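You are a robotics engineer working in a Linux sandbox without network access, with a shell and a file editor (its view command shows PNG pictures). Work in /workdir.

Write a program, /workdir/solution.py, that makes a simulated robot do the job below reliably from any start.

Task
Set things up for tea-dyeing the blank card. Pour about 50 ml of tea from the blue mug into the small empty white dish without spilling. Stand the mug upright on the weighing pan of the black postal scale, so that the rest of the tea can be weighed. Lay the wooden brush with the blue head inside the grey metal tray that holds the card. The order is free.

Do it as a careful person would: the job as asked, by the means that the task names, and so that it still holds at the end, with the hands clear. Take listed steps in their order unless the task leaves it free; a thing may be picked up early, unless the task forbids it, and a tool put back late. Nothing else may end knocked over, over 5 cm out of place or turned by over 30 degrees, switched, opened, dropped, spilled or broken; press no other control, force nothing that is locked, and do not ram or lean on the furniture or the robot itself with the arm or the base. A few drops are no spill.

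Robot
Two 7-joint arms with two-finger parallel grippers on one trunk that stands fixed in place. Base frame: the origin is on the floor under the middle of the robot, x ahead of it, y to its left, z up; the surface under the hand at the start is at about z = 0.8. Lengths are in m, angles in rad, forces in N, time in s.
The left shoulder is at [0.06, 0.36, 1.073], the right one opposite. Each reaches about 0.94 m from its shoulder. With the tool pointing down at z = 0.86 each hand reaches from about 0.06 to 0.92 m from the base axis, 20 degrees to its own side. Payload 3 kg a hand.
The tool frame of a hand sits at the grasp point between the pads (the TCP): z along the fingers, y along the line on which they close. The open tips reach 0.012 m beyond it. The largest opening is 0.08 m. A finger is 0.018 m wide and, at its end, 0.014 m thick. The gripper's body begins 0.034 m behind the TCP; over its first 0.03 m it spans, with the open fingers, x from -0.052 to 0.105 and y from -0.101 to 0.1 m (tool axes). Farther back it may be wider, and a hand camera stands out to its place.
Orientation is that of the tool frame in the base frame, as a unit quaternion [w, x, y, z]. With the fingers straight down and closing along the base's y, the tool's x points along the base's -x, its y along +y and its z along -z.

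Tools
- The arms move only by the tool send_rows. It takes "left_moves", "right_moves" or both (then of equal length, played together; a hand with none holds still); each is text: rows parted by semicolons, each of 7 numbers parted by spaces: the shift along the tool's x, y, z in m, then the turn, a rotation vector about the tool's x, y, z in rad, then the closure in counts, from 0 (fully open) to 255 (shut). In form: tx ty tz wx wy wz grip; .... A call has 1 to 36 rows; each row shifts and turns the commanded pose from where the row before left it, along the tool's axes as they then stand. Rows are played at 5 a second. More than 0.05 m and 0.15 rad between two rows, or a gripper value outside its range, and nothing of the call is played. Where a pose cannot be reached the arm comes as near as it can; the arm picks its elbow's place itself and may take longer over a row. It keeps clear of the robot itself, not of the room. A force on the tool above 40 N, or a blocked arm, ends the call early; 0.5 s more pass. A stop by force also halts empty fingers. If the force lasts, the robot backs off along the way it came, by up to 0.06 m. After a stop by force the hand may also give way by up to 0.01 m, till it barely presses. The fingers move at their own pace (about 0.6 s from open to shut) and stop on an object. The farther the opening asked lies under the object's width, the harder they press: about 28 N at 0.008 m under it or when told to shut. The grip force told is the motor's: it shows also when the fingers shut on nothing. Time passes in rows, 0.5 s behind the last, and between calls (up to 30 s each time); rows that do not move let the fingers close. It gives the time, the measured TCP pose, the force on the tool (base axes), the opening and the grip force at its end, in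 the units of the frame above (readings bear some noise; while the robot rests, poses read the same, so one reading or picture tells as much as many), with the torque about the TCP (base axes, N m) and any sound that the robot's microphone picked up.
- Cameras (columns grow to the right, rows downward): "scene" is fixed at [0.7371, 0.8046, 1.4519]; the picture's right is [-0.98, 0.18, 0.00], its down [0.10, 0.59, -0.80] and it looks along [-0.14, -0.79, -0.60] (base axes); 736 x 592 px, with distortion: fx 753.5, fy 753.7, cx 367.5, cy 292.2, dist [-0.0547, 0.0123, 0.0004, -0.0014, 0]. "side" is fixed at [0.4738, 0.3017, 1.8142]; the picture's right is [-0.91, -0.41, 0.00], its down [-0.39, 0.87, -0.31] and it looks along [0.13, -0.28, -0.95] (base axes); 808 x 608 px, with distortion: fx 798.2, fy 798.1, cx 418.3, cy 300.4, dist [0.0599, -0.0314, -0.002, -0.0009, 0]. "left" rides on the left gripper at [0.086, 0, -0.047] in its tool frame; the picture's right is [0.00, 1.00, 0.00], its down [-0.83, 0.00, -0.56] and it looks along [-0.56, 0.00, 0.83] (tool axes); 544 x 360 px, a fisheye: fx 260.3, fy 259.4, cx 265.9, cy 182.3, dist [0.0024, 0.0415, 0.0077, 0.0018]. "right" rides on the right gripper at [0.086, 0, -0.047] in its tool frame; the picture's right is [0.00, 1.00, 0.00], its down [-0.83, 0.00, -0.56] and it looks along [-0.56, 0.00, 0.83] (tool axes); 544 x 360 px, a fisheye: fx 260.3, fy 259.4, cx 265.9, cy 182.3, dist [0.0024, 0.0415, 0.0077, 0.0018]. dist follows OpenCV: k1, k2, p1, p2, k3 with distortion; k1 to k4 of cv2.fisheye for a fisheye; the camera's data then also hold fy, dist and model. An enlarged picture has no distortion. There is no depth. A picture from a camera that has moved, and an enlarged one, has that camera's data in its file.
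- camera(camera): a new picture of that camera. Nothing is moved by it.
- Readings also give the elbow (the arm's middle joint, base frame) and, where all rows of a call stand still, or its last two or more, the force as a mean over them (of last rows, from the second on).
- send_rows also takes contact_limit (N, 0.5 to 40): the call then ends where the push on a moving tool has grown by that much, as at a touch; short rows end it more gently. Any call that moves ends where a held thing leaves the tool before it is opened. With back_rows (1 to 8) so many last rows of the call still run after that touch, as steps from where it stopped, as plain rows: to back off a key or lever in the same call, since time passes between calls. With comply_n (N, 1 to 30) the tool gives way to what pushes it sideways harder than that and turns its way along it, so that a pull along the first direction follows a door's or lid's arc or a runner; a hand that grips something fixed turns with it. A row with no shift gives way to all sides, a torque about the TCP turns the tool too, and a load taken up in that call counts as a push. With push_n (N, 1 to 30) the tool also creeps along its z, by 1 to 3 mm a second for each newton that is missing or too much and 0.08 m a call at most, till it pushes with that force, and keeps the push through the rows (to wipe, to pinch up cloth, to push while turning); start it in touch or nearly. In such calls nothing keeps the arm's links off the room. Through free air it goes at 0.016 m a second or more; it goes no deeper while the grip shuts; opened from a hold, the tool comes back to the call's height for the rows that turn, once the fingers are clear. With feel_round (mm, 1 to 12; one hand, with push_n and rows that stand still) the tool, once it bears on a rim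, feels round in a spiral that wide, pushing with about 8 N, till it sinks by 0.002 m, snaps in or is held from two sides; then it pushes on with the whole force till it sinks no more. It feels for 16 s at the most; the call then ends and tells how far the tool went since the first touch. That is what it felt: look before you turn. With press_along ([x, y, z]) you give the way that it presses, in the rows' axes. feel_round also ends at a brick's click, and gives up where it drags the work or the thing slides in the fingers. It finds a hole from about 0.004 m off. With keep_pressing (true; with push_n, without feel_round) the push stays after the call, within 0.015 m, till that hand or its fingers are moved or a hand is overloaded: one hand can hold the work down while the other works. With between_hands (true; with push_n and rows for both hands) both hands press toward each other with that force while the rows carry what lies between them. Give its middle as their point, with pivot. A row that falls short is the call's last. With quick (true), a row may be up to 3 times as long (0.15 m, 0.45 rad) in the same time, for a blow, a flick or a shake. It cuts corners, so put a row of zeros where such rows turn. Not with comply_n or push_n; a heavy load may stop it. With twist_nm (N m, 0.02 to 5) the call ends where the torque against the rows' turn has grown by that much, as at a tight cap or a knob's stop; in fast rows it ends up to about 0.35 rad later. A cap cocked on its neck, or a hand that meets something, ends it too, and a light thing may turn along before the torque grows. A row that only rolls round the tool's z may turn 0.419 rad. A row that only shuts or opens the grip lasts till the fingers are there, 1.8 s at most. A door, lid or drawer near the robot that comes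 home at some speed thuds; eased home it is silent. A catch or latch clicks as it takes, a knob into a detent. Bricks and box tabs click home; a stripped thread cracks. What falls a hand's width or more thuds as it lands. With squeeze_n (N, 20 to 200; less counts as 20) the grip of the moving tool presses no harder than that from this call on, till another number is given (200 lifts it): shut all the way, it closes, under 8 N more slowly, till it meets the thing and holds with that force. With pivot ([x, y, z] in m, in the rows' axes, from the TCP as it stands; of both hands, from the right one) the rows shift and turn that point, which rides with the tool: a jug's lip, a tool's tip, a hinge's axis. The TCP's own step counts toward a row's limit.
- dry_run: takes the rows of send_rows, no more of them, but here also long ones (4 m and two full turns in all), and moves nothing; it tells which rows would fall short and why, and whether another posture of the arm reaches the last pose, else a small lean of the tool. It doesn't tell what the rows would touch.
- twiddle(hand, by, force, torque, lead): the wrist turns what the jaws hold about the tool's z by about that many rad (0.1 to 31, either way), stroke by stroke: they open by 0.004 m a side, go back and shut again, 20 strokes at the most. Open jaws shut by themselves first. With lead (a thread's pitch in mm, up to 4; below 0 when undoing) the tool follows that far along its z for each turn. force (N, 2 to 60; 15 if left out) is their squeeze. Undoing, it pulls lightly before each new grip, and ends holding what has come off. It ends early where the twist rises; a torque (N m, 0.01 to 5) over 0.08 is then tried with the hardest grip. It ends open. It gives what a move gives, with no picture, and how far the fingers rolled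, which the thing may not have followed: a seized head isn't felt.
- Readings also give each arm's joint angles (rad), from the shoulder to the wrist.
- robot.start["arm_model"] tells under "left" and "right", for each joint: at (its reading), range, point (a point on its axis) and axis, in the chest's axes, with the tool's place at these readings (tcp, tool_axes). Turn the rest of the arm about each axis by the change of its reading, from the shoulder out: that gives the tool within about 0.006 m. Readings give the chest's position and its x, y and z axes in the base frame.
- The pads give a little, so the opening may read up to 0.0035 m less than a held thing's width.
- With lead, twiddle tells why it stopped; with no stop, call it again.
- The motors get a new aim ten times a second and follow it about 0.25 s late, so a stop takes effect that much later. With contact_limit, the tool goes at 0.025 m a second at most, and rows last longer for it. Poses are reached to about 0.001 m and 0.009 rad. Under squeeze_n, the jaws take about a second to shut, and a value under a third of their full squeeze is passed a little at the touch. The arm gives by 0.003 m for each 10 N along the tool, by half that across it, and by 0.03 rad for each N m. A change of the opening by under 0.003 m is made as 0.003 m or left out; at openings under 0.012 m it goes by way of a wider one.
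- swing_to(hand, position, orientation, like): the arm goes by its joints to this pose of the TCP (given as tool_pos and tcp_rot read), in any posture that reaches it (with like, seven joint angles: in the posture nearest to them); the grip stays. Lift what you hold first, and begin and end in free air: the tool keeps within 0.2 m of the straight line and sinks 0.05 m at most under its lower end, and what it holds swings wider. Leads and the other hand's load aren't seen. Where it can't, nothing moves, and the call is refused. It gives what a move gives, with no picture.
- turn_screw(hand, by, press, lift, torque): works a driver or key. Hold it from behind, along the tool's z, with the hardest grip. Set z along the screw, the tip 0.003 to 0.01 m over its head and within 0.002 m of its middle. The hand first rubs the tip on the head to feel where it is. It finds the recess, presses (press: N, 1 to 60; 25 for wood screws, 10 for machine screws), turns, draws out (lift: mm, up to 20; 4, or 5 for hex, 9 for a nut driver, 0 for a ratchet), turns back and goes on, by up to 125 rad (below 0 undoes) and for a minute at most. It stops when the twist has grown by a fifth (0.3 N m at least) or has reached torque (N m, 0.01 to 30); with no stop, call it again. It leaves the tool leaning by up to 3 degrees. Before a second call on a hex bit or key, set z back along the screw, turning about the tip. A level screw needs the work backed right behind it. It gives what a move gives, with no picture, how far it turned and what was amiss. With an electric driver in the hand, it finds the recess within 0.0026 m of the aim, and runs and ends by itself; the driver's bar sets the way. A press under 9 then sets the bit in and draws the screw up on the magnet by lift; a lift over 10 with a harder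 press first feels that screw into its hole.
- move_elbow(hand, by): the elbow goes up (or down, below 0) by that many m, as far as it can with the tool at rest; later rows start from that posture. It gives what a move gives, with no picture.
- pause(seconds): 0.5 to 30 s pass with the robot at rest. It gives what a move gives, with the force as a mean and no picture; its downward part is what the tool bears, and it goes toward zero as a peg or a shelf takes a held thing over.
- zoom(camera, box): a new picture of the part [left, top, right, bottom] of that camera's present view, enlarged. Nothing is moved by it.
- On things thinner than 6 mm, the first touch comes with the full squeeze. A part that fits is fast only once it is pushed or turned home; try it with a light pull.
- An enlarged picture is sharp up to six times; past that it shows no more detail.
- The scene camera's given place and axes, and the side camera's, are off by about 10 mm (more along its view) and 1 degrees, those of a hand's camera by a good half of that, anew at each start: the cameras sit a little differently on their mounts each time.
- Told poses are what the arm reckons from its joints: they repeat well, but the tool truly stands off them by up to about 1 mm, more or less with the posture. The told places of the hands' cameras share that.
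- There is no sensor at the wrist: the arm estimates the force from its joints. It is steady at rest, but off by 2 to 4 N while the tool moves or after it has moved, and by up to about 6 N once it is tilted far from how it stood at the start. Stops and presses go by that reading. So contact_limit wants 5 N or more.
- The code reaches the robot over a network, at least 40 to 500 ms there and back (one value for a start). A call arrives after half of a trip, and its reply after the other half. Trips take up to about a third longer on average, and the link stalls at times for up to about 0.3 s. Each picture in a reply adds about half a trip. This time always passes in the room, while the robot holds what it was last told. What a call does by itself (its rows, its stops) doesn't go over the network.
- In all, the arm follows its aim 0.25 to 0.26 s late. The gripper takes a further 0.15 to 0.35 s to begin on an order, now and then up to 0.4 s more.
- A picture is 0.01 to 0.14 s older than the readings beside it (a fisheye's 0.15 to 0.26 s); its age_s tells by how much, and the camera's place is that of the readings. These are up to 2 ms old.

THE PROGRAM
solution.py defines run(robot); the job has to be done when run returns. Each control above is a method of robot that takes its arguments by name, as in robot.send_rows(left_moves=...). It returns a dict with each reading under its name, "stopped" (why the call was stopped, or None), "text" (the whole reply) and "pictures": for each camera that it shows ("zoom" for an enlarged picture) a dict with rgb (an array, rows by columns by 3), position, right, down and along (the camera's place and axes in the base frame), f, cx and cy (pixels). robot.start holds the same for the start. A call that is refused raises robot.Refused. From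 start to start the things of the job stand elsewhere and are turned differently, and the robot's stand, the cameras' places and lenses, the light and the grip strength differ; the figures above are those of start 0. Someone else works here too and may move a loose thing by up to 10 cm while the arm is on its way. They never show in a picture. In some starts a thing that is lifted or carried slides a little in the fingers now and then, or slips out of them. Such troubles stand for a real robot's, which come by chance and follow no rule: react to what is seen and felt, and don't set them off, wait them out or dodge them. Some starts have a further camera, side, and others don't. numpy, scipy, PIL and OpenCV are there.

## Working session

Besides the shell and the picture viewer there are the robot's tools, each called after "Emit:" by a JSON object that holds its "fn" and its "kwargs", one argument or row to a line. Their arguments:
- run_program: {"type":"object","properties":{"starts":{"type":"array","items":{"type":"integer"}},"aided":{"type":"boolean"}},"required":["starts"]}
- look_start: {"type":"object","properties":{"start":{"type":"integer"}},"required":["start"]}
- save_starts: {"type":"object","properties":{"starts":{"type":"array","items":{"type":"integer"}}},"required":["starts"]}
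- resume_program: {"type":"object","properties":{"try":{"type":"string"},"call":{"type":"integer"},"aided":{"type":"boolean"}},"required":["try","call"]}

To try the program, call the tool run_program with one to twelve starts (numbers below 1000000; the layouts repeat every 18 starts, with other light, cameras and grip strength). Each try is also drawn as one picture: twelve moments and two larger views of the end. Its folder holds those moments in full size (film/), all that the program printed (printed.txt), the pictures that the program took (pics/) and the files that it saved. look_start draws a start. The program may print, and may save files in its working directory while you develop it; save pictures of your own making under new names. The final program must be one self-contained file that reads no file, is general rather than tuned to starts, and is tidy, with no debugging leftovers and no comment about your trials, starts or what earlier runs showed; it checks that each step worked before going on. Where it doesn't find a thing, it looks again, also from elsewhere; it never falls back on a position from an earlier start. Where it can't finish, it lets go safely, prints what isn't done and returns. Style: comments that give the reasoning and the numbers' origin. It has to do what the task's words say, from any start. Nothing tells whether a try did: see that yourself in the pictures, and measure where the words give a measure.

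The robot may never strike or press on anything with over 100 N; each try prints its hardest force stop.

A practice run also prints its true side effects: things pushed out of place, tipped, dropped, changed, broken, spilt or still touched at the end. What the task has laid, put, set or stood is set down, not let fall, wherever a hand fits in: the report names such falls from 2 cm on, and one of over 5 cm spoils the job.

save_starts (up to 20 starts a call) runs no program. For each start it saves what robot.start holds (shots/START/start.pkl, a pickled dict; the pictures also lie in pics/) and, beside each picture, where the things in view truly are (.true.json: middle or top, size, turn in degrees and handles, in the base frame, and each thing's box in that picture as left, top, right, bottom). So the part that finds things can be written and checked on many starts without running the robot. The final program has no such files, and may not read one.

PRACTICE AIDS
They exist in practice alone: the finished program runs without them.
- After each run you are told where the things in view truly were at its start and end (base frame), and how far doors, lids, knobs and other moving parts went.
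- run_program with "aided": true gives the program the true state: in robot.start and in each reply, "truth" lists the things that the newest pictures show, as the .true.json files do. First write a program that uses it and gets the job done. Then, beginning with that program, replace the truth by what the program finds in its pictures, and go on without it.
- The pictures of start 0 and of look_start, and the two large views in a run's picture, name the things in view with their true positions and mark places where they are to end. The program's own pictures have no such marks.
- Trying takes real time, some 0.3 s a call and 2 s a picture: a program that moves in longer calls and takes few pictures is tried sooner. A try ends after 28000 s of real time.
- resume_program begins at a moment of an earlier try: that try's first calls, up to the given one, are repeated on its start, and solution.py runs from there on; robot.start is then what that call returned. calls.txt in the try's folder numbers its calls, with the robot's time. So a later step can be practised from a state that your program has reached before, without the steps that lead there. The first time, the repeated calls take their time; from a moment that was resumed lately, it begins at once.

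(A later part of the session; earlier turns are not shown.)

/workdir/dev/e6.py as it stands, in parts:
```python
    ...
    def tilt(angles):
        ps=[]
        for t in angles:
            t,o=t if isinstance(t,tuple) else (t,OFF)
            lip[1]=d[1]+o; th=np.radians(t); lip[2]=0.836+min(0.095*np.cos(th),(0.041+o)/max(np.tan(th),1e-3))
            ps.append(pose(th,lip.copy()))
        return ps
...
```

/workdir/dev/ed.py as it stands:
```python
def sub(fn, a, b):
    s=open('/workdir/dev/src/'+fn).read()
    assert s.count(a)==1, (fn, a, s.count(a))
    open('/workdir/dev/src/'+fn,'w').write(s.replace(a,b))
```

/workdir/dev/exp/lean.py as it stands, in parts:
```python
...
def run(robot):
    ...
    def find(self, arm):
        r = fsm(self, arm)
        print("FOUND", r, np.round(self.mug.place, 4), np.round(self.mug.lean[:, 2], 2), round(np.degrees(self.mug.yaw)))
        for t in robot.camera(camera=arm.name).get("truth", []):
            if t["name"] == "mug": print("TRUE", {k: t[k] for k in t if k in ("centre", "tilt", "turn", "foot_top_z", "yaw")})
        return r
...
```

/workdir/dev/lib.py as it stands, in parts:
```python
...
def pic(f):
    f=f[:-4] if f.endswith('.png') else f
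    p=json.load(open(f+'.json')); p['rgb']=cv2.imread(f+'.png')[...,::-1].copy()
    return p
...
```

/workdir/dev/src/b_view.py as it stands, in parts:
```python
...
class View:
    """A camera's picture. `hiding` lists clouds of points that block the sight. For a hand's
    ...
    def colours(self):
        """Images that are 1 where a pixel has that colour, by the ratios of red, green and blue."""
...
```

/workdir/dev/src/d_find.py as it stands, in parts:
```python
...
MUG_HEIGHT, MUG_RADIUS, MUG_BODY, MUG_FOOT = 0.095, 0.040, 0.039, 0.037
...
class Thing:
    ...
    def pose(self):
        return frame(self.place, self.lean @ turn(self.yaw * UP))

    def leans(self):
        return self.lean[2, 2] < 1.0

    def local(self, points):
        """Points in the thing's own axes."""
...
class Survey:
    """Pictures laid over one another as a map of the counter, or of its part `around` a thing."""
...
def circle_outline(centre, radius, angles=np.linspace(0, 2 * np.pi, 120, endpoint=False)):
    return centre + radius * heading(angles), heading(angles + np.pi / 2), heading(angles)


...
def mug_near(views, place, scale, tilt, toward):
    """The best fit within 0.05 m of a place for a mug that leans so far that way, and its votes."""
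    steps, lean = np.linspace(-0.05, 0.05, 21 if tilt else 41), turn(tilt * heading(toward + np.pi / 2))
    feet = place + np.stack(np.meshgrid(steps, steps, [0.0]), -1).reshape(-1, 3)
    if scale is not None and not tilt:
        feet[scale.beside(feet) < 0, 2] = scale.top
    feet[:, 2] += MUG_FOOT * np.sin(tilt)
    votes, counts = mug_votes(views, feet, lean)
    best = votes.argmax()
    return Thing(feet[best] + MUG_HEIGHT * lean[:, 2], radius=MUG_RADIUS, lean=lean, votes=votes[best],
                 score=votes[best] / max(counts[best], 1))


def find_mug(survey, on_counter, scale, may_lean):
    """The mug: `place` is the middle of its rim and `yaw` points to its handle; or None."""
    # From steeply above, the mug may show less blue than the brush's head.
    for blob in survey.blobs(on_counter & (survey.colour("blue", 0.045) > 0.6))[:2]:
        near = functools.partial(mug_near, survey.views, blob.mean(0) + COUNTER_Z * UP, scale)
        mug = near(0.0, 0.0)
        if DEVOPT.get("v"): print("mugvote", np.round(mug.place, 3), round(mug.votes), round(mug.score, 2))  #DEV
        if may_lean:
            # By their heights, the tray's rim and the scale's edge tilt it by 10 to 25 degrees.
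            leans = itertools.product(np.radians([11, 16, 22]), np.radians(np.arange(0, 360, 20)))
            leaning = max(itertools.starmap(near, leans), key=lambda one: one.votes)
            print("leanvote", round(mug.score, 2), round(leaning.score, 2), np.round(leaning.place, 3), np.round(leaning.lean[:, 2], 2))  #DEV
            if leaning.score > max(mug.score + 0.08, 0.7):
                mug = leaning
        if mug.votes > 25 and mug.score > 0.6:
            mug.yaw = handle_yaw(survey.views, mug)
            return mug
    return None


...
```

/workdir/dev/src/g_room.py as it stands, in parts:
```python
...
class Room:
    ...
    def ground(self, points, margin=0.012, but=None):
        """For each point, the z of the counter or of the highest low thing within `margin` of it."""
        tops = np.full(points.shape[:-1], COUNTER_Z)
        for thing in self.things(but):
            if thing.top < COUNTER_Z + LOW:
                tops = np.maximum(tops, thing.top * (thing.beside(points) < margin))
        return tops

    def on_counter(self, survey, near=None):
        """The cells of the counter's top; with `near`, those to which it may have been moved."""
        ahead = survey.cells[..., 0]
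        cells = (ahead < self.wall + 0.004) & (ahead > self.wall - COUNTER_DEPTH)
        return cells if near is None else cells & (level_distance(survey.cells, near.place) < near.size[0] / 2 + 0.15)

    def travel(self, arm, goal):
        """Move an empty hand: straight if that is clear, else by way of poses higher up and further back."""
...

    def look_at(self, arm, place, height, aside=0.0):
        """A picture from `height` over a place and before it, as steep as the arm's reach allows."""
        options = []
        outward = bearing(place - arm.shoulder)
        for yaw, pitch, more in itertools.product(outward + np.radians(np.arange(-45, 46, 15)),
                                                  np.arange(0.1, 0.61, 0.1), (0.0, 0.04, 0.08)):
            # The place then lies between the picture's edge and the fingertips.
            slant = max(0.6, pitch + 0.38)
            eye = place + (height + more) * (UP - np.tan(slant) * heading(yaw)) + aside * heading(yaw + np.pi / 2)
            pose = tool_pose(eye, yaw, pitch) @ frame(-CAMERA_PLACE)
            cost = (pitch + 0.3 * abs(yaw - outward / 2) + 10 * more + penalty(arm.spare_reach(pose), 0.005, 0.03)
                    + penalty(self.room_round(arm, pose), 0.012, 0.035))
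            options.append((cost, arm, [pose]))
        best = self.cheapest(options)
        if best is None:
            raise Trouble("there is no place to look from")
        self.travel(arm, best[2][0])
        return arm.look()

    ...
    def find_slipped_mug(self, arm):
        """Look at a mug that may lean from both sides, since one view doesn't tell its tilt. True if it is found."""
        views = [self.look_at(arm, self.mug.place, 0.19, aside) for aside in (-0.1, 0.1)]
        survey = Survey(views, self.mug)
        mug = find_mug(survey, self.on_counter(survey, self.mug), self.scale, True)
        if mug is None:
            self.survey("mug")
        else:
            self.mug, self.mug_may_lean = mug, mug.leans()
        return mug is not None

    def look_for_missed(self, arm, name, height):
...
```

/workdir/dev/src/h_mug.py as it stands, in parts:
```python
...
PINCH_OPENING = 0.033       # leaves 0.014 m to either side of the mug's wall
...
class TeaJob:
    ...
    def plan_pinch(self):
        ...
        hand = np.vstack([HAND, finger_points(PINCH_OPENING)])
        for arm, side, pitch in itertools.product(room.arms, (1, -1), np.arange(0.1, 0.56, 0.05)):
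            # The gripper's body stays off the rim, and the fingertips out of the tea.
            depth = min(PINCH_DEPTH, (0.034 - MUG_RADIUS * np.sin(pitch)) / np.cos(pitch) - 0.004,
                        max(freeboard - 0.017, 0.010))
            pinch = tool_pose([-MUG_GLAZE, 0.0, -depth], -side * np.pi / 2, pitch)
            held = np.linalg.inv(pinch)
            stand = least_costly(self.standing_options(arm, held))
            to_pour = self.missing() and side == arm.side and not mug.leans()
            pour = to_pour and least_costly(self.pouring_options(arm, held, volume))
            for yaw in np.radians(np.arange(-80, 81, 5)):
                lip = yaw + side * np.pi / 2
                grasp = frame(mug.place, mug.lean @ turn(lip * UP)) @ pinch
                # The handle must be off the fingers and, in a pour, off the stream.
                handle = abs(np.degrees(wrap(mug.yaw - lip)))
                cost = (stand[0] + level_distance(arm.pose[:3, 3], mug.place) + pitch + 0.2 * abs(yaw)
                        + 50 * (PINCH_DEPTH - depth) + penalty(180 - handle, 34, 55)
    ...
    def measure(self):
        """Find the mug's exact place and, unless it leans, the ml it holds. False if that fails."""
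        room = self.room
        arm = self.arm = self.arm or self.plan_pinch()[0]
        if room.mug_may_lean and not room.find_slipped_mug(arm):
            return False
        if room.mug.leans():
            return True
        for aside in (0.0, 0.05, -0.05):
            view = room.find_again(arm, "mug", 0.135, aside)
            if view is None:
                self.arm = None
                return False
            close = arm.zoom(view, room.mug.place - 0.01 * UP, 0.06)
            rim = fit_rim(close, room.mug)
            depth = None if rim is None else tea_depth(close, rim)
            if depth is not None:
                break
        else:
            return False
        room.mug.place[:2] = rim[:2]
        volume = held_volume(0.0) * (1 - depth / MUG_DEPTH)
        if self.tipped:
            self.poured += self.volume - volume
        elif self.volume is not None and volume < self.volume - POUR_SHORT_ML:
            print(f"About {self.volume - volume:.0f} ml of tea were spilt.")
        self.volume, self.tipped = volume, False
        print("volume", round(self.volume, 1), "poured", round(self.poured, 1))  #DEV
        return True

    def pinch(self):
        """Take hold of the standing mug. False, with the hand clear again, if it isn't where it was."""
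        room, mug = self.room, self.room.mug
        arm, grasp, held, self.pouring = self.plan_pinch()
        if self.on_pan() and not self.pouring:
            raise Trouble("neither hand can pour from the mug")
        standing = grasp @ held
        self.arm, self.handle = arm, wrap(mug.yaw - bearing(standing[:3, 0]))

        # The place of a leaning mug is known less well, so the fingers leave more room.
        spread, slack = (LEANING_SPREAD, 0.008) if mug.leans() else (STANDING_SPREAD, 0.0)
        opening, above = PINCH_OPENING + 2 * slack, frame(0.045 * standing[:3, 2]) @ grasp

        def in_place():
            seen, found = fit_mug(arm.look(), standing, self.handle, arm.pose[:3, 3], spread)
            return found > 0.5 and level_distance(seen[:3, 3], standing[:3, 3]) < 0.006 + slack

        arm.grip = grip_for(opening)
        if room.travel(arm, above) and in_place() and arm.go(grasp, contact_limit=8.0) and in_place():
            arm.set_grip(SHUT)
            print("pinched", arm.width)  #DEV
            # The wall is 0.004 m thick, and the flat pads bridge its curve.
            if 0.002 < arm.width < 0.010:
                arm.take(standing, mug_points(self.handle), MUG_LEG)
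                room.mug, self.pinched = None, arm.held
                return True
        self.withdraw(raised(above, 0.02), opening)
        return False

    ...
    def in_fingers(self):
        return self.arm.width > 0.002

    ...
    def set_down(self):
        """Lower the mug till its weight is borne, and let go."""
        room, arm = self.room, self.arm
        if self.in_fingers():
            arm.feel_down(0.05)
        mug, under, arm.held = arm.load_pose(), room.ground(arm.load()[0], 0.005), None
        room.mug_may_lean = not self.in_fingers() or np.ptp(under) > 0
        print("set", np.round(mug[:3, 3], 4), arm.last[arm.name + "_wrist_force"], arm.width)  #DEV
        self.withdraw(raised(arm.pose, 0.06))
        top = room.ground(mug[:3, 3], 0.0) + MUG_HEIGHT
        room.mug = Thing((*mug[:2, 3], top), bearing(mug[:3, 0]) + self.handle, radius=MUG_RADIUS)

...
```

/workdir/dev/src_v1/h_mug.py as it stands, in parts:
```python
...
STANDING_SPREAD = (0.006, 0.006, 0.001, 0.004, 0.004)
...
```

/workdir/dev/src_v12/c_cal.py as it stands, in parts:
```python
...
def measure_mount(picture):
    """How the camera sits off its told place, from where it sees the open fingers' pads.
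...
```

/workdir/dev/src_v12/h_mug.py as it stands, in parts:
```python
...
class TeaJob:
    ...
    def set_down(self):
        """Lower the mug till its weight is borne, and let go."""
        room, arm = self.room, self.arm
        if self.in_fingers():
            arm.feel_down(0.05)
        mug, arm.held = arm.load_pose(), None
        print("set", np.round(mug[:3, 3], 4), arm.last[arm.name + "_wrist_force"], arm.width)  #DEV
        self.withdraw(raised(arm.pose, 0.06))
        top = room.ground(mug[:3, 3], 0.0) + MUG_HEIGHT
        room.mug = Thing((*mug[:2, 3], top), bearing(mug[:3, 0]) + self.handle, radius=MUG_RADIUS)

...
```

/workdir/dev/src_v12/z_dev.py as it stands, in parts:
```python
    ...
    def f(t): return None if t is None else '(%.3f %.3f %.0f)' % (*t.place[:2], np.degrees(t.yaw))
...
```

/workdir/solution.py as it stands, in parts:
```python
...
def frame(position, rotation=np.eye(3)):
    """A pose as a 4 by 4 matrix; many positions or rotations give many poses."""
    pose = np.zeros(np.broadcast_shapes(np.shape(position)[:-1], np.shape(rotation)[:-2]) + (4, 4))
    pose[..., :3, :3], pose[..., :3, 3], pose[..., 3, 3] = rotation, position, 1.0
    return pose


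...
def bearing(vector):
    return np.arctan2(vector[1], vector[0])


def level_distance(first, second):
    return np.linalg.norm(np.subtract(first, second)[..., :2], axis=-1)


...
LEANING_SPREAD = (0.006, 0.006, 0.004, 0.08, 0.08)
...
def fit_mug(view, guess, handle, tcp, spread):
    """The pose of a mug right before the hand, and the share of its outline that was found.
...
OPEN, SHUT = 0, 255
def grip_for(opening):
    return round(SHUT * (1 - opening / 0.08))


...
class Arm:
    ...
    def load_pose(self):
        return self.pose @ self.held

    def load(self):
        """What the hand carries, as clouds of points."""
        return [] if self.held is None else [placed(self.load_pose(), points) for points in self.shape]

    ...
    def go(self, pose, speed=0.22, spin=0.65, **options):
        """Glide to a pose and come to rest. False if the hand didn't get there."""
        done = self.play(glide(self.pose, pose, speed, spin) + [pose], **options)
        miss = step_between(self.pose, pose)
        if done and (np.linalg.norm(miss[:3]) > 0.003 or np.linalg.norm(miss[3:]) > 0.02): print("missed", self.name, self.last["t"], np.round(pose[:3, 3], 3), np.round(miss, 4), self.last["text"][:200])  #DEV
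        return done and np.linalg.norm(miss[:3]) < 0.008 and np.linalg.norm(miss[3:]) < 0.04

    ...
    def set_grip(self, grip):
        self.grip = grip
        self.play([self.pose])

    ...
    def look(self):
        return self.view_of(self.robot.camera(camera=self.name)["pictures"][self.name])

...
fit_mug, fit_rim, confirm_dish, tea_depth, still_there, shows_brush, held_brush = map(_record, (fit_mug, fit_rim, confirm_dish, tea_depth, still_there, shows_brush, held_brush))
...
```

```bash
cd /workdir/runs; ls -d 063*; for s in 7 4; do echo "== $s"; grep -n -E "LEAN|FOUND|TRUE|leanvote|pinch|mugfit|set |again mug|volume|Trouble|Not done" 063_start$s/log.txt 063_start$s/*/log.txt 2>/dev/null | cut -d: -f3- | head -60; done
```

```text
063_start0
063_start1
063_start10
063_start2
063_start4
063_start5
063_start7
063_start8
== 7
pinch left 0.7 [0.745 0.053 0.879] [ 0.02 -0.1  -1.  ] True
again mug (array([0.7822, 0.0622, 0.895 ]), 80, 0.72)
volume 182.9 poured 0.0
pinch left 0.38 [0.743 0.052 0.879] [ 0.02 -0.1  -1.  ] True
mugfit [-1.3 -0.4  0.3] [0.1 0.1] 54 0.83
mugfit [-1.3 -0.1  0.4] [0.2 0.2] 52 0.83
pinched 0.005
mugfit [-0.5 -1.5 -0.2] [-1.3 -0.4] 52 0.85
LEAN tray -0.011 [ 0.663 -0.007  0.851]
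set [ 0.6633 -0.0064  0.966 ] [-0.6, 1.6, -0.8] 0.0
leanvote 0.21 0.4 [ 0.735 -0.048  0.902] [-0.37  0.    0.93]
leanvote 0.15 0.34 [0.689 0.046 0.902] [-0.14  0.24  0.96]
leanvote 0.46 0.71 [ 0.636 -0.009  0.902] [-0.37  0.    0.93]
FOUND False [ 0.6364 -0.0091  0.9019] [-0.37  0.    0.93] 80
TRUE {'centre': [0.651, 0.009, 0.857], 'yaw': 79.0, 'tilt': 16, 'foot_top_z': [0.798, 0.917]}
leanvote 0.25 0.47 [ 0.639 -0.011  0.902] [-0.37  0.    0.93]
leanvote 0.38 0.54 [ 0.63  -0.005  0.902] [-0.37  0.    0.93]
leanvote 0.44 0.7 [ 0.636 -0.007  0.902] [-0.37  0.    0.93]
leanvote 0.47 0.67 [ 0.635 -0.007  0.902] [-0.35 -0.13  0.93]
leanvote 0.48 0.69 [ 0.639 -0.008  0.902] [-0.37  0.    0.93]
leanvote 0.54 0.72 [ 0.641 -0.008  0.902] [-0.26 -0.09  0.96]
FOUND False [ 0.6405 -0.008   0.9015] [-0.26 -0.09  0.96] 84
TRUE {'centre': [0.651, 0.009, 0.857], 'yaw': 79.0, 'tilt': 16, 'foot_top_z': [0.798, 0.917]}
leanvote 0.28 0.48 [ 0.638 -0.01   0.902] [-0.37  0.    0.93]
leanvote 0.37 0.56 [ 0.628 -0.007  0.902] [-0.37  0.    0.93]
leanvote 0.45 0.72 [ 0.637 -0.009  0.902] [-0.37  0.    0.93]
FOUND False [ 0.6366 -0.009   0.9019] [-0.37  0.    0.93] 80
TRUE {'centre': [0.651, 0.009, 0.857], 'yaw': 79.0, 'tilt': 16, 'foot_top_z': [0.798, 0.917]}
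leanvote 0.26 0.49 [ 0.638 -0.011  0.902] [-0.37  0.    0.93]
leanvote 0.38 0.52 [ 0.63  -0.005  0.902] [-0.37  0.    0.93]
leanvote 0.45 0.68 [ 0.637 -0.01   0.902] [-0.37  0.    0.93]
leanvote 0.48 0.68 [ 0.635 -0.008  0.902] [-0.35 -0.13  0.93]
leanvote 0.5 0.68 [ 0.637 -0.01   0.902] [-0.35 -0.13  0.93]
leanvote 0.55 0.7 [ 0.64  -0.008  0.902] [-0.26 -0.09  0.96]
leanvote 0.55 0.74 [ 0.64  -0.011  0.902] [-0.35 -0.13  0.93]
FOUND False [ 0.6401 -0.0107  0.9019] [-0.35 -0.13  0.93] 88
TRUE {'centre': [0.651, 0.009, 0.857], 'yaw': 79.0, 'tilt': 16, 'foot_top_z': [0.798, 0.917]}
leanvote 0.26 0.46 [ 0.638 -0.01   0.902] [-0.37  0.    0.93]
leanvote 0.39 0.56 [ 0.624 -0.007  0.902] [-0.37  0.    0.93]
leanvote 0.45 0.66 [ 0.637 -0.007  0.902] [-0.37  0.    0.93]
leanvote 0.48 0.67 [ 0.637 -0.01   0.902] [-0.37  0.    0.93]
leanvote 0.49 0.71 [ 0.638 -0.01   0.902] [-0.35 -0.13  0.93]
FOUND False [ 0.6385 -0.0102  0.9019] [-0.35 -0.13  0.93] 84
TRUE {'centre': [0.651, 0.009, 0.857], 'yaw': 79.0, 'tilt': 16, 'foot_top_z': [0.798, 0.917]}
leanvote 0.24 0.48 [ 0.638 -0.01   0.902] [-0.37  0.    0.93]
leanvote 0.38 0.52 [ 0.624 -0.009  0.902] [-0.37  0.    0.93]
leanvote 0.47 0.69 [ 0.637 -0.009  0.902] [-0.37  0.    0.93]
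leanvote 0.49 0.66 [ 0.635 -0.007  0.902] [-0.35 -0.13  0.93]
leanvote 0.49 0.69 [ 0.637 -0.004  0.902] [-0.37  0.    0.93]
leanvote 0.54 0.74 [ 0.635 -0.004  0.902] [-0.37  0.    0.93]
FOUND False [ 0.6346 -0.0038  0.9019] [-0.37  0.    0.93] 84
TRUE {'centre': [0.651, 0.009, 0.857], 'yaw': 79.0, 'tilt': 16, 'foot_top_z': [0.798, 0.917]}
leanvote 0.26 0.49 [ 0.639 -0.005  0.902] [-0.37  0.    0.93]
leanvote 0.41 0.52 [ 0.635 -0.008  0.902] [-0.28  0.    0.96]
leanvote 0.45 0.71 [ 0.636 -0.01   0.902] [-0.37  0.    0.93]
FOUND False [ 0.6363 -0.0097  0.9019] [-0.37  0.    0.93] 80
TRUE {'centre': [0.651, 0.009, 0.857], 'yaw': 79.0, 'tilt': 16, 'foot_top_z': [0.798, 0.917]}
leanvote 0.26 0.48 [ 0.639 -0.01   0.902] [-0.37  0.    0.93]
leanvote 0.4 0.53 [ 0.637 -0.011  0.902] [-0.35 -0.13  0.93]
leanvote 0.45 0.71 [ 0.637 -0.009  0.902] [-0.37  0.    0.93]
== 4
pinch right 0.77 [ 0.826 -0.14   0.879] [ 0.39  0.   -0.92] True
again mug (array([ 0.8298, -0.1731,  0.895 ]), 156, 0.85)
volume 177.3 poured 0.0
pinch right 0.49 [ 0.828 -0.137  0.879] [ 0.39  0.   -0.92] True
mugfit [-0.1 -1.   1.9] [-0.3  0.2] 47 0.83
mugfit [ 0.6 -0.4 -0.9] [-0.  0.] 14 0.79
pinched 0.0059
mugfit [-0.4  1.5  2.9] [1.4 1.7] 18 0.61
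LEAN tray 0.03 [ 0.677 -0.156  0.855]
set [ 0.6764 -0.1555  0.966 ] [0.7, -0.1, 0.0] 0.0
leanvote 0.57 0.83 [ 0.686 -0.155  0.9  ] [ 0.19 -0.    0.98]
FOUND True [ 0.6859 -0.1546  0.9003] [ 0.19 -0.    0.98] 164
TRUE {'centre': [0.663, -0.151, 0.861], 'yaw': 164.0, 'tilt': 5, 'foot_top_z': [0.807, 0.914]}
pinch right 0.21 [ 0.683 -0.193  0.885] [-0.09  0.   -1.  ] False
mugfit [-0.6  2.8  6.3] [-4.8  0.6] 53 0.81
mugfit [-0.4 -3.5  5.2] [-3.5  0.8] 46 0.74
pinched 0.0059
mugfit [-1.  -0.9 10.7] [2.9 0.5] 50 0.46
set [ 0.687  -0.1545  0.8965] [0.8, 0.5, -2.4] 0.0059
leanvote 0.62 0.6 [ 0.678 -0.154  0.9  ] [-0.18 -0.07  0.98]
FOUND True [ 0.6848 -0.1557  0.895 ] [0. 0. 1.] 164
TRUE {'centre': [0.67, -0.151, 0.851], 'yaw': 164.0, 'tilt': 9, 'foot_top_z': [0.794, 0.908]}
again mug None
again mug None
pinch right 0.3 [ 0.681 -0.124  0.879] [ 0.1  0.  -1. ] True
again mug None
again mug None
pinch right 0.3 [ 0.681 -0.124  0.879] [ 0.1  0.  -1. ] True
again mug None
again mug None
pinch right 0.31 [ 0.686 -0.124  0.879] [ 0.1  0.  -1. ] True
again mug None
again mug None
pinch right 0.3 [ 0.681 -0.124  0.879] [ 0.1  0.  -1. ] True
again mug None
again mug None
pinch right 0.3 [ 0.68  -0.124  0.879] [ 0.1  0.  -1. ] True
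again mug None
again mug None
pinch right 0.3 [ 0.683 -0.124  0.879] [ 0.1  0.  -1. ] True
again mug None
again mug None
pinch right 0.3 [ 0.681 -0.125  0.879] [ 0.1  0.  -1. ] True
again mug None
again mug None
pinch right 0.3 [ 0.681 -0.124  0.879] [ 0.1  0.  -1. ] True
again mug None
again mug None
pinch right 0.3 [ 0.681 -0.124  0.879] [ 0.1  0.  -1. ] True
again mug None
again mug None
pinch right 0.22 [ 0.684 -0.125  0.879] [ 0.1  0.  -1. ] True
again mug None
again mug None
pinch right 0.3 [ 0.681 -0.125  0.879] [ 0.1  0.  -1. ] True
again mug None
again mug None
pinch right 0.3 [ 0.683 -0.124  0.879] [ 0.1  0.  -1. ] True
again mug None
again mug None
```

```bash
cd /workdir/dev; cat src/f_arm.py; cat t32.py; ls /workdir/runs/063_start7 /workdir/runs/063_start7/pics | head -80
```

```text
# ------------------------------------------------------------------ the arms

ROW_TIME = 0.2
OPEN, SHUT = 0, 255


def grip_for(opening):
    return round(SHUT * (1 - opening / 0.08))


def tool_pose(position, yaw, pitch):
    """Fingers down and closing across `yaw`, their tips leant that way by `pitch`."""
    return frame(position, turn(yaw * UP) @ turn([0.0, -pitch, 0.0]) @ np.diag([-1.0, 1.0, -1.0]))


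def tool_yaw(pose):
    return bearing(-pose[:3, 0])


def spare_turn(pose):
    """How much further the wrist could turn about the upright: its last joint has more range to the right."""
    return min(np.radians(88) - tool_yaw(pose), np.radians(115) + tool_yaw(pose))


def step_between(first, second):
    """The row that leads from one pose to the next."""
    step = np.linalg.inv(first) @ second
    return np.r_[step[:3, 3], Rotation.from_matrix(step[:3, :3]).as_rotvec()]


def eased(seconds):
    """How much of a move is done after each row, if it eases in and out so that tea doesn't slosh.

    `seconds` is how long it would last at its top speed throughout.
    """
    shares = np.linspace(0, 1, int(1.5 * seconds / ROW_TIME) + 2)[1:]
    return shares ** 2 * (3 - 2 * shares)


def glide(start, end, speed=0.22, spin=0.65):
    """A pose for each row of a straight move."""
    step = step_between(start, end)
    seconds = max(np.linalg.norm(step[:3]) / speed, np.linalg.norm(step[3:]) / spin)
    return [start @ frame(share * step[:3], turn(share * step[3:])) for share in eased(seconds)]


class Arm:
    """One arm with its hand and camera."""

    def __init__(self, robot, name):
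        self.robot, self.name = robot, name
        self.side = 1 if name == "left" else -1
        self.shoulder = np.add(robot.start["chest position"], robot.start["arm_model"][name]["point"][0])
        self.grip = OPEN
        self.held = None        # the pose of what the hand carries, in the tool frame
        self.shape = []         # its shape, as clouds of points in its own frame
        self.source = None      # the pose in which it was picked up
        self.leg = None         # how far it is carried between two looks at it
        self.mount, self.mount_fit = np.zeros(6), 0.0
        self.note(robot.start)

    def note(self, reply):
        w, x, y, z = reply[self.name + "_tcp_rot"]
        self.pose = frame(reply[self.name + "_tool_pos"], Rotation.from_quat([x, y, z, w]).as_matrix())
        self.width = reply[self.name + "_grip_width"]
        self.roll = reply[self.name + "_joint angles"][2]
        self.stopped = reply["stopped"]
        DEVOPT[self.name + "out"] = max(DEVOPT.get(self.name + "out", 0), self.side * reply[self.name + "_elbow"][1])  #DEV
        self.last = reply  #DEV

    def take(self, pose, shape, leg):
        """Note that the hand now holds something of that shape in that pose."""
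        self.held, self.shape, self.source, self.leg = np.linalg.inv(self.pose) @ pose, shape, pose, leg

    def load_pose(self):
        return self.pose @ self.held

    def load(self):
        """What the hand carries, as clouds of points."""
        return [] if self.held is None else [placed(self.load_pose(), points) for points in self.shape]

    def bulk(self):
        """The hand and its load, as clouds of points."""
        return [placed(self.pose, part) for part in HAND_PARTS] + self.load()

    def rows(self, poses):
        steps = [step_between(*pair) for pair in zip([self.pose, *poses], poses)]
        return {self.name + "_moves": "; ".join(" ".join(f"{value:.5f}" for value in step) + f" {self.grip}"
                                                for step in steps)}

    def play(self, poses, **options):
        """Go through the poses, one a row. False if something ended the move early."""
        for first in range(0, len(poses), 36):
            self.note(self.robot.send_rows(**self.rows(poses[first:first + 36]), **options))
            if self.stopped:
                print("stopped", self.name, self.last["t"], self.stopped[:150], np.round(self.pose[:3, 3], 4), self.last[self.name + "_wrist_force"])  #DEV
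                return False
        return True

    def go(self, pose, speed=0.22, spin=0.65, **options):
        """Glide to a pose and come to rest. False if the hand didn't get there."""
        done = self.play(glide(self.pose, pose, speed, spin) + [pose], **options)
        miss = step_between(self.pose, pose)
        if done and (np.linalg.norm(miss[:3]) > 0.003 or np.linalg.norm(miss[3:]) > 0.02): print("missed", self.name, self.last["t"], np.round(pose[:3, 3], 3), np.round(miss, 4), self.last["text"][:200])  #DEV
        return done and np.linalg.norm(miss[:3]) < 0.008 and np.linalg.norm(miss[3:]) < 0.04

    def feel_down(self, distance):
        """Sink by up to that much, slowly enough for a soft stop. True if it met something."""
        # 0.0015 m a row: the stop comes 0.25 s late, which then adds about 6 N.
        poses = [raised(self.pose, -down) for down in np.arange(0.0015, distance + 0.001, 0.0015)]
        return not self.play(poses, contact_limit=6.0)

    def set_grip(self, grip):
        self.grip = grip
        self.play([self.pose])

    def raise_elbow(self):
        """With the upper arm rolled, the elbow would swing out at the side wall as the hand draws back."""
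        if abs(self.roll) > 0.35:
            was = self.roll  #DEV
            self.note(self.robot.move_elbow(hand=self.name, by=0.1))
            print("elbow", self.name, self.last["t"], was, self.roll, self.last[self.name + "_elbow"], self.stopped)  #DEV

    def spare_reach(self, pose):
        """How much further the arm could stretch in that pose."""
        # By the arm's model the wrist circles the tool's z 0.207 m behind the TCP at a radius of
        # 0.088 m, and upper arm and forearm together are 0.719 m long.
        x, y, z = np.einsum("...i,...ij->j...", self.shoulder - pose[..., :3, 3], pose[..., :3, :3])
        return 0.719 - np.hypot(np.hypot(x, y) - 0.088, z + 0.207)

    def can_play(self, poses):
        try:
            reply = self.robot.dry_run(**self.rows(poses))
        except self.robot.Refused:
            return False
        if "every row" not in reply["text"]: print("dry", reply["text"][:160])  #DEV
        return self.name + " hand would fall short" not in reply

    def view_of(self, picture):
        """A picture of this hand's camera; with open fingers it also tells how the camera sits."""
        if self.width > 0.079 and self.mount_fit < 0.9:
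            mount, fit = measure_mount(picture)
            if fit > max(self.mount_fit, 0.5):
                self.mount, self.mount_fit = mount, fit
        return View(picture, self.load(), self.mount, self.width)

    def look(self):
        return self.view_of(self.robot.camera(camera=self.name)["pictures"][self.name])

    def zoom(self, view, place, radius):
        return view.zoom(self.robot, self.name, place, radius) or view


def box_points(low, high, step=0.02):
    """Points on the faces of a box."""
    lines = [np.linspace(a, b, int(abs(b - a) / step) + 2) for a, b in zip(low, high)]
    points = np.stack(np.meshgrid(*lines), -1).reshape(-1, 3)
    return points[(np.isclose(points, low) | np.isclose(points, high)).any(1)]


# The hand behind the fingers, in the tool frame: body, its thicker middle, camera, plug, wrist.
HAND_PARTS = [box_points((-0.023, -0.102, -0.112), (0.023, 0.102, -0.034)),
              box_points((-0.031, -0.05, -0.112), (0.031, 0.05, -0.034)),
              box_points((0.06, -0.02, -0.09), (0.112, 0.02, -0.047)),
              box_points((-0.054, -0.03, -0.09), (-0.031, 0.03, -0.046)),
              box_points((-0.056, -0.06, -0.29), (0.056, 0.09, -0.113), 0.03)]
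HAND = np.vstack(HAND_PARTS)


def finger_points(opening):
    return np.vstack([box_points((-0.01, side * opening / 2, -0.034), (0.01, side * (opening / 2 + 0.015), 0.01))
                      for side in (1, -1)])


from lib import *
import time
R='/workdir/runs/062_start5408'; ims=[]
for h in ('left','right'):
    fs=sorted(glob.glob(R+'/pics/*%s.png'%h)); m=max([measure_mount(pic(f)) for f in fs[:2]],key=lambda x:x[1])[0]
    for f in fs:
        n=int(os.path.basename(f)[:3])
        if not 68<n<110: continue
        v=View(pic(f),(),m,0.08); S=Survey([v],Thing((0.62,0.07,0.9))); t=time.time()
        mug=find_mug(S,level_distance(S.cells,(0.62,0.07,0))<0.15,None); t=time.time()-t
        if mug is None: P(n,h,None); continue
        a=(mug.place.copy(),mug.lean[:,2].round(2),round(mug.score,2)); fit_lean(v,mug)
        P(n,h,round(t,2),*a,'->',mug.place,mug.lean[:,2].round(3),round(np.degrees(mug.yaw)))
        ims.append(draw(v,[placed(mug.pose(),mug_points(0.0)[0]),placed(mug.pose(),np.array([p.mean(0) for p in mug_points(0.0)[1:]]))]))
cv2.imwrite('m.png',np.hstack(ims[:3]))
/workdir/runs/063_start7:
calls.txt
film
film.png
log.txt
pics
printed.txt
solution.py

/workdir/runs/063_start7/pics:
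000_left.json
000_left.png
000_right.json
000_right.png
000_scene.json
000_scene.png
000_side.json
000_side.png
003_left.json
003_left.png
004_right.json
004_right.png
006_zoom.json
006_zoom.png
008_zoom.json
008_zoom.png
009_zoom.json
009_zoom.png
015_left.json
015_left.png
016_zoom.json
016_zoom.png
021_left.json
021_left.png
023_left.json
023_left.png
027_left.json
027_left.png
044_left.json
044_left.png
047_left.json
047_left.png
051_left.json
051_left.png
052_right.json
052_right.png
053_left.json
053_left.png
059_left.json
059_left.png
062_left.json
062_left.png
066_left.json
066_left.png
067_right.json
067_right.png
071_left.json
071_left.png
072_right.json
072_right.png
073_left.json
073_left.png
078_left.json
078_left.png
082_left.json
082_left.png
085_left.json
085_left.png
086_right.json
086_right.png
088_left.json
088_left.png
093_left.json
093_left.png
098_left.json
098_left.png
101_left.json
101_left.png
102_right.json
102_right.png
```

```bash
cd /workdir/runs; cut -c1-110 063_start4/calls.txt | sed -n 36,75p; for s in 0 1 2 4 5 7 8 10; do echo "== $s"; grep -E "LEAN|FOUND|TRUE|leanvote" 063_start$s/log.txt | head -6; done; ls 063_start4/pics | head -70 | tr '\n' ' '
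```

```text
36 68.8 s send_rows
37 69.2 s camera
38 71.4 s camera
39 72.7 s dry_run
40 75.2 s send_rows
41 75.6 s camera
42 78.8 s send_rows
43 79.1 s camera
44 81.2 s send_rows
45 82.8 s send_rows
46 83.2 s camera
47 85.7 s send_rows
48 87.1 s send_rows
49 92.2 s send_rows
50 93.6 s send_rows
51 95.7 s send_rows
52 97.3 s send_rows
53 97.9 s dry_run
54 100.0 s send_rows
55 100.4 s camera
56 101.1 s dry_run
57 103.6 s send_rows
58 104.0 s camera
59 105.9 s camera
60 106.7 s dry_run
61 108.8 s send_rows
62 109.1 s camera
63 110.1 s dry_run
64 112.0 s send_rows
65 112.5 s camera
66 115.1 s send_rows
67 118.5 s send_rows
68 118.8 s camera
69 119.4 s camera
70 134.1 s send_rows
71 134.5 s dry_run
72 135.1 s dry_run
73 138.0 s send_rows
74 138.4 s camera
75 139.4 s dry_run
== 0
LEAN tray -0.022 [ 0.701 -0.016  0.846]
leanvote 0.58 0.86 [ 0.703 -0.036  0.9  ] [-0.03 -0.19  0.98]
FOUND True [ 0.7034 -0.0364  0.9003] [-0.03 -0.19  0.98] 168
TRUE {'centre': [0.684, -0.024, 0.856], 'yaw': 170.0, 'tilt': 13, 'foot_top_z': [0.798, 0.914]}
== 1
LEAN tray 0.02 [ 0.687 -0.032  0.857]
leanvote 0.61 0.93 [ 0.711 -0.041  0.902] [ 0.26 -0.09  0.96]
FOUND True [ 0.7106 -0.0405  0.9015] [ 0.26 -0.09  0.96] 128
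TRUE {'centre': [0.686, -0.02, 0.859], 'yaw': 122.0, 'tilt': 18, 'foot_top_z': [0.793, 0.925]}
== 2
LEAN tray 0.008 [ 0.658 -0.076  0.852]
leanvote 0.62 0.94 [ 0.689 -0.081  0.902] [ 0.28 -0.    0.96]
FOUND True [ 0.6887 -0.0811  0.9015] [ 0.28 -0.    0.96] -88
TRUE {'centre': [0.675, -0.097, 0.854], 'yaw': -84.0, 'tilt': 20, 'foot_top_z': [0.792, 0.916]}
== 4
LEAN tray 0.03 [ 0.677 -0.156  0.855]
leanvote 0.57 0.83 [ 0.686 -0.155  0.9  ] [ 0.19 -0.    0.98]
FOUND True [ 0.6859 -0.1546  0.9003] [ 0.19 -0.    0.98] 164
TRUE {'centre': [0.663, -0.151, 0.861], 'yaw': 164.0, 'tilt': 5, 'foot_top_z': [0.807, 0.914]}
leanvote 0.62 0.6 [ 0.678 -0.154  0.9  ] [-0.18 -0.07  0.98]
FOUND True [ 0.6848 -0.1557  0.895 ] [0. 0. 1.] 164
== 5
LEAN tray 0.008 [ 0.608 -0.     0.854]
leanvote 0.54 0.91 [0.641 0.006 0.902] [ 0.37 -0.    0.93]
FOUND True [0.6411 0.0056 0.9019] [ 0.37 -0.    0.93] 88
TRUE {'centre': [0.623, 0.021, 0.856], 'yaw': 89.0, 'tilt': 22, 'foot_top_z': [0.797, 0.915]}
== 7
LEAN tray -0.011 [ 0.663 -0.007  0.851]
leanvote 0.21 0.4 [ 0.735 -0.048  0.902] [-0.37  0.    0.93]
leanvote 0.15 0.34 [0.689 0.046 0.902] [-0.14  0.24  0.96]
leanvote 0.46 0.71 [ 0.636 -0.009  0.902] [-0.37  0.    0.93]
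FOUND False [ 0.6364 -0.0091  0.9019] [-0.37  0.    0.93] 80
TRUE {'centre': [0.651, 0.009, 0.857], 'yaw': 79.0, 'tilt': 16, 'foot_top_z': [0.798, 0.917]}
== 8
LEAN tray -0.018 [0.695 0.016 0.838]
leanvote 0.64 0.92 [ 0.698 -0.008  0.9  ] [-0.03 -0.19  0.98]
FOUND True [ 0.6977 -0.0079  0.9003] [-0.03 -0.19  0.98] -24
TRUE {'centre': [0.71, -0.006, 0.854], 'yaw': -27.0, 'tilt': 13, 'foot_top_z': [0.793, 0.915]}
== 10
LEAN scale 0.02 [0.637 0.202 0.876]
leanvote 0.61 0.94 [0.674 0.202 0.902] [ 0.37 -0.    0.93]
FOUND True [0.6737 0.2021 0.9019] [ 0.37 -0.    0.93] 80
TRUE {'centre': [0.656, 0.22, 0.854], 'yaw': 74.0, 'tilt': 24, 'foot_top_z': [0.789, 0.92]}
000_left.json 000_left.png 000_right.json 000_right.png 000_scene.json 000_scene.png 000_side.json 000_side.png 004_left.json 004_left.png 005_right.json 005_right.png 006_zoom.json 006_zoom.png 008_zoom.json 008_zoom.png 009_zoom.json 009_zoom.png 015_right.json 015_right.png 016_zoom.json 016_zoom.png 020_right.json 020_right.png 023_right.json 023_right.png 026_right.json 026_right.png 043_right.json 043_right.png 046_right.json 046_right.png 047_right.json 047_right.png 051_right.json 051_right.png 054_right.json 054_right.png 057_right.json 057_right.png 069_right.json 069_right.png 073_right.json 073_right.png 074_right.json 074_right.png 077_right.json 077_right.png 081_right.json 081_right.png 085_left.json 085_left.png 086_right.json 086_right.png 092_right.json 092_right.png 096_right.json 096_right.png 099_left.json 099_left.png 100_right.json 100_right.png 106_right.json 106_right.png 109_right.json 109_right.png 113_left.json 113_left.png 114_right.json 114_right.png 
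```

```bash
cd /workdir/dev; cat > t33.py <<'E'
from lib import *
import ast
cases=[]
for s in (0,1,2,4,5,7,8,10):
    R='/workdir/runs/063_start%d'%s
    log=open(R+'/log.txt').read().split('\n')
    found=[l for l in log if l.startswith('FOUND')]; true=[ast.literal_eval(l[5:]) for l in log if l.startswith('TRUE')]
    fs=[(int(os.path.basename(f)[:3]),os.path.basename(f)[4:-4],f) for f in sorted(glob.glob(R+'/pics/*.png'))]
    fs=[f for f in fs if f[1] in('left','right') and f[0]>30]
    got=0
    for i in range(1,len(fs)-1):
        a,b,c=fs[i-1:i+2]
        if s==7:
            if b[0]!=47: continue
        elif not(a[1]==b[1]==c[1] and c[0]==b[0]+1 and b[0]-a[0] in(3,4)): continue
        if got>=len(true): break
        m=max([measure_mount(pic(f)) for f in sorted(glob.glob(R+'/pics/*%s.png'%a[1]))[:3]],key=lambda x:x[1])[0]
        cases.append((s,[View(pic(x[2]),(),m,0.08) for x in (a,b)],true[got])); got+=1
        P(s,a[0],b[0],true[got-1])
if __name__=='__main__':
    ims=[]
    for s,views,t in cases:
        if s in (4,7): ims.append(np.hstack([np.clip(v.colours['blue'][...,None]*np.array([0,0,60.])+v.rgb[...,::-1]*0.9,0,255).astype(np.uint8) for v in views]))
    cv2.imwrite('m.png',np.vstack(ims))
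E
python3 t33.py
```

```text
0 40 44 {'centre': [0.684, -0.024, 0.856], 'yaw': 170.0, 'tilt': 13, 'foot_top_z': [0.798, 0.914]}
2 45 49 {'centre': [0.675, -0.097, 0.854], 'yaw': -84.0, 'tilt': 20, 'foot_top_z': [0.792, 0.916]}
4 43 46 {'centre': [0.663, -0.151, 0.861], 'yaw': 164.0, 'tilt': 5, 'foot_top_z': [0.807, 0.914]}
4 69 73 {'centre': [0.67, -0.151, 0.851], 'yaw': 164.0, 'tilt': 9, 'foot_top_z': [0.794, 0.908]}
7 44 47 {'centre': [0.651, 0.009, 0.857], 'yaw': 79.0, 'tilt': 16, 'foot_top_z': [0.798, 0.917]}
8 40 43 {'centre': [0.71, -0.006, 0.854], 'yaw': -27.0, 'tilt': 13, 'foot_top_z': [0.793, 0.915]}
10 45 49 {'centre': [0.656, 0.22, 0.854], 'yaw': 74.0, 'tilt': 24, 'foot_top_z': [0.789, 0.92]}
```

View /workdir/dev/m.png

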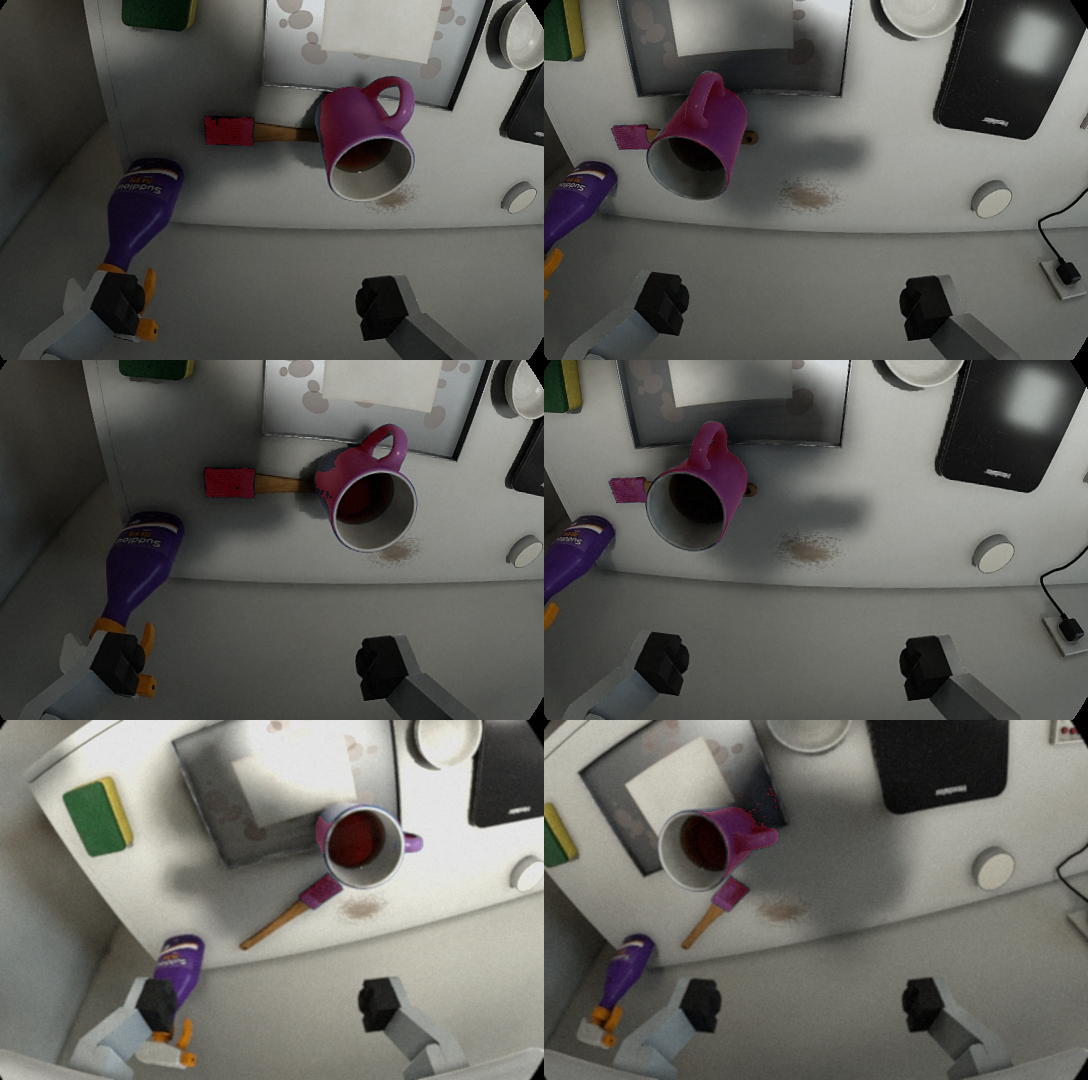

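```bash
cd /workdir/dev; cp -r src src_v13; cat > /tmp/e.py <<'E'
import sys; sys.path.insert(0,'/workdir/dev')
from ed import sub
sub('g_room.py','''    def look_at(self, arm, place, height, aside=0.0):
        """A picture from `height` over a place and before it, as steep as the arm's reach allows."""
        options = []
        outward = bearing(place - arm.shoulder)
        for yaw, pitch, more in itertools.product(outward + np.radians(np.arange(-45, 46, 15)),
                                                  np.arange(0.1, 0.61, 0.1), (0.0, 0.04, 0.08)):
            # The place then lies between the picture's edge and the fingertips.
            slant = max(0.6, pitch + 0.38)
''','''    def look_at(self, arm, place, height, aside=0.0, least_slant=0.6):
        """A picture from `height` over a place and before it, as steep as the arm's reach allows."""
        options = []
        outward = bearing(place - arm.shoulder)
        for yaw, pitch, more in itertools.product(outward + np.radians(np.arange(-45, 46, 15)),
                                                  least_slant + np.linspace(-0.5, 0.0, 6), (0.0, 0.04, 0.08)):
            # The place then lies between the picture's edge and the fingertips.
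            slant = max(least_slant, pitch + 0.38)
''')
sub('g_room.py','''        """Look at a mug that may lean from both sides, since one view doesn't tell its tilt. True if it is found."""
        views = [self.look_at(arm, self.mug.place, 0.19, aside) for aside in (-0.1, 0.1)]
        survey = Survey(views, self.mug)
        mug = find_mug(survey, self.on_counter(survey, self.mug), self.scale, True)
        if mug is None:
            self.survey("mug")
        else:
            self.mug, self.mug_may_lean = mug, mug.leans()
        return mug is not None
''','''        """Find a mug that may lean, and tell whether it still may.

        One view doesn't tell its tilt, and a steep one shows no wall of a mug that leans toward it.
        """
        views = [self.look_at(arm, self.mug.place, 0.13, aside, least_slant=0.9) for aside in (-0.1, 0.1)]
        survey = Survey(views, self.mug)
        mug = find_mug(survey, self.on_counter(survey, self.mug), self.scale, True)
        if mug is None:
            self.survey("mug")
        else:
            self.mug = mug
        self.mug_may_lean = self.mug.lean[2, 2] < 1.0 or self.over_edge(self.mug.place)
''')
sub('g_room.py','''    def on_counter(self, survey, near=None):''','''    def over_edge(self, place):
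        """Whether a mug at that place has uneven ground under it."""
        return np.ptp(self.ground(circle_outline(place, MUG_RADIUS)[0], 0.005)) > 0

    def on_counter(self, survey, near=None):''')
sub('d_find.py','''    def leans(self):
        return self.lean[2, 2] < 1.0

''','')
sub('d_find.py','''    feet[:, 2] += MUG_FOOT * np.sin(tilt)
''','''    # Tilted, it rests on an edge, with the middle of its foot about 0.01 m up.
    feet[:, 2] += 0.01 if tilt else 0.0
''')
sub('d_find.py','''            # By their heights, the tray's rim and the scale's edge tilt it by 10 to 25 degrees.
            leans = itertools.product(np.radians([11, 16, 22]), np.radians(np.arange(0, 360, 20)))
''','''            # By their heights, the brush, the tray's rim and the scale's edge tilt it by up to 25 degrees.
            leans = itertools.product(np.radians([5, 11, 16, 22]), np.radians(np.arange(0, 360, 20)))
''')
sub('d_find.py','''            if leaning.score > max(mug.score + 0.08, 0.7):
''','''            if leaning.score > mug.score + 0.05:
''')
sub('h_mug.py',"side == arm.side and not mug.leans()","side == arm.side and not room.mug_may_lean")
sub('h_mug.py','''        if room.mug_may_lean and not room.find_slipped_mug(arm):
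            return False
        if room.mug.leans():
            return True
''','''        if room.mug_may_lean:
            room.find_slipped_mug(arm)
        if room.mug_may_lean:
            return True
''')
sub('h_mug.py','''        # The place of a leaning mug is known less well, so the fingers leave more room.
        spread, slack = (LEANING_SPREAD, 0.008) if mug.leans() else (STANDING_SPREAD, 0.0)
        opening, above = PINCH_OPENING + 2 * slack, frame(0.045 * standing[:3, 2]) @ grasp

        def in_place():
            seen, found = fit_mug(arm.look(), standing, self.handle, arm.pose[:3, 3], spread)
            return found > 0.5 and level_distance(seen[:3, 3], standing[:3, 3]) < 0.006 + slack

        arm.grip = grip_for(opening)
        if room.travel(arm, above) and in_place() and arm.go(grasp, contact_limit=8.0) and in_place():
            arm.set_grip(SHUT)
''','''        # The pose of a leaning mug is known less well: the fingers leave more room, and go by the newest look.
        spread, slack = (LEANING_SPREAD, 0.008) if room.mug_may_lean else (STANDING_SPREAD, 0.0)
        opening, above = PINCH_OPENING + 2 * slack, frame(0.045 * standing[:3, 2]) @ grasp

        def in_place():
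            seen, found = fit_mug(arm.look(), standing, self.handle, arm.pose[:3, 3], spread)
            moved = level_distance(seen[:3, 3], standing[:3, 3])
            if room.mug_may_lean:
                standing[:] = seen
            return found > 0.5 and moved < 0.006 + slack

        arm.grip = grip_for(opening)
        if (room.travel(arm, above) and in_place()
                and arm.go(standing @ np.linalg.inv(held), contact_limit=8.0) and in_place()):
            arm.set_grip(SHUT)
''')
sub('h_mug.py','''        mug, under, arm.held = arm.load_pose(), room.ground(arm.load()[0], 0.005), None
        room.mug_may_lean = not self.in_fingers() or np.ptp(under) > 0
''','''        mug, arm.held = arm.load_pose(), None
        room.mug_may_lean = not self.in_fingers() or room.over_edge(mug[:3, 3])
''')
E
python3 /tmp/e.py; grep -n "leans()" src/*; sed -i 's/print("FOUND", r, /print("FOUND", self.mug_may_lean, /' exp/lean.py; ./x.sh lean "DEVOPT.update(record=False,display=False,skip='BrushJob')"; python3 -m pyflakes /workdir/solution.py
```

```text
python3.13: No module named pyflakes
```

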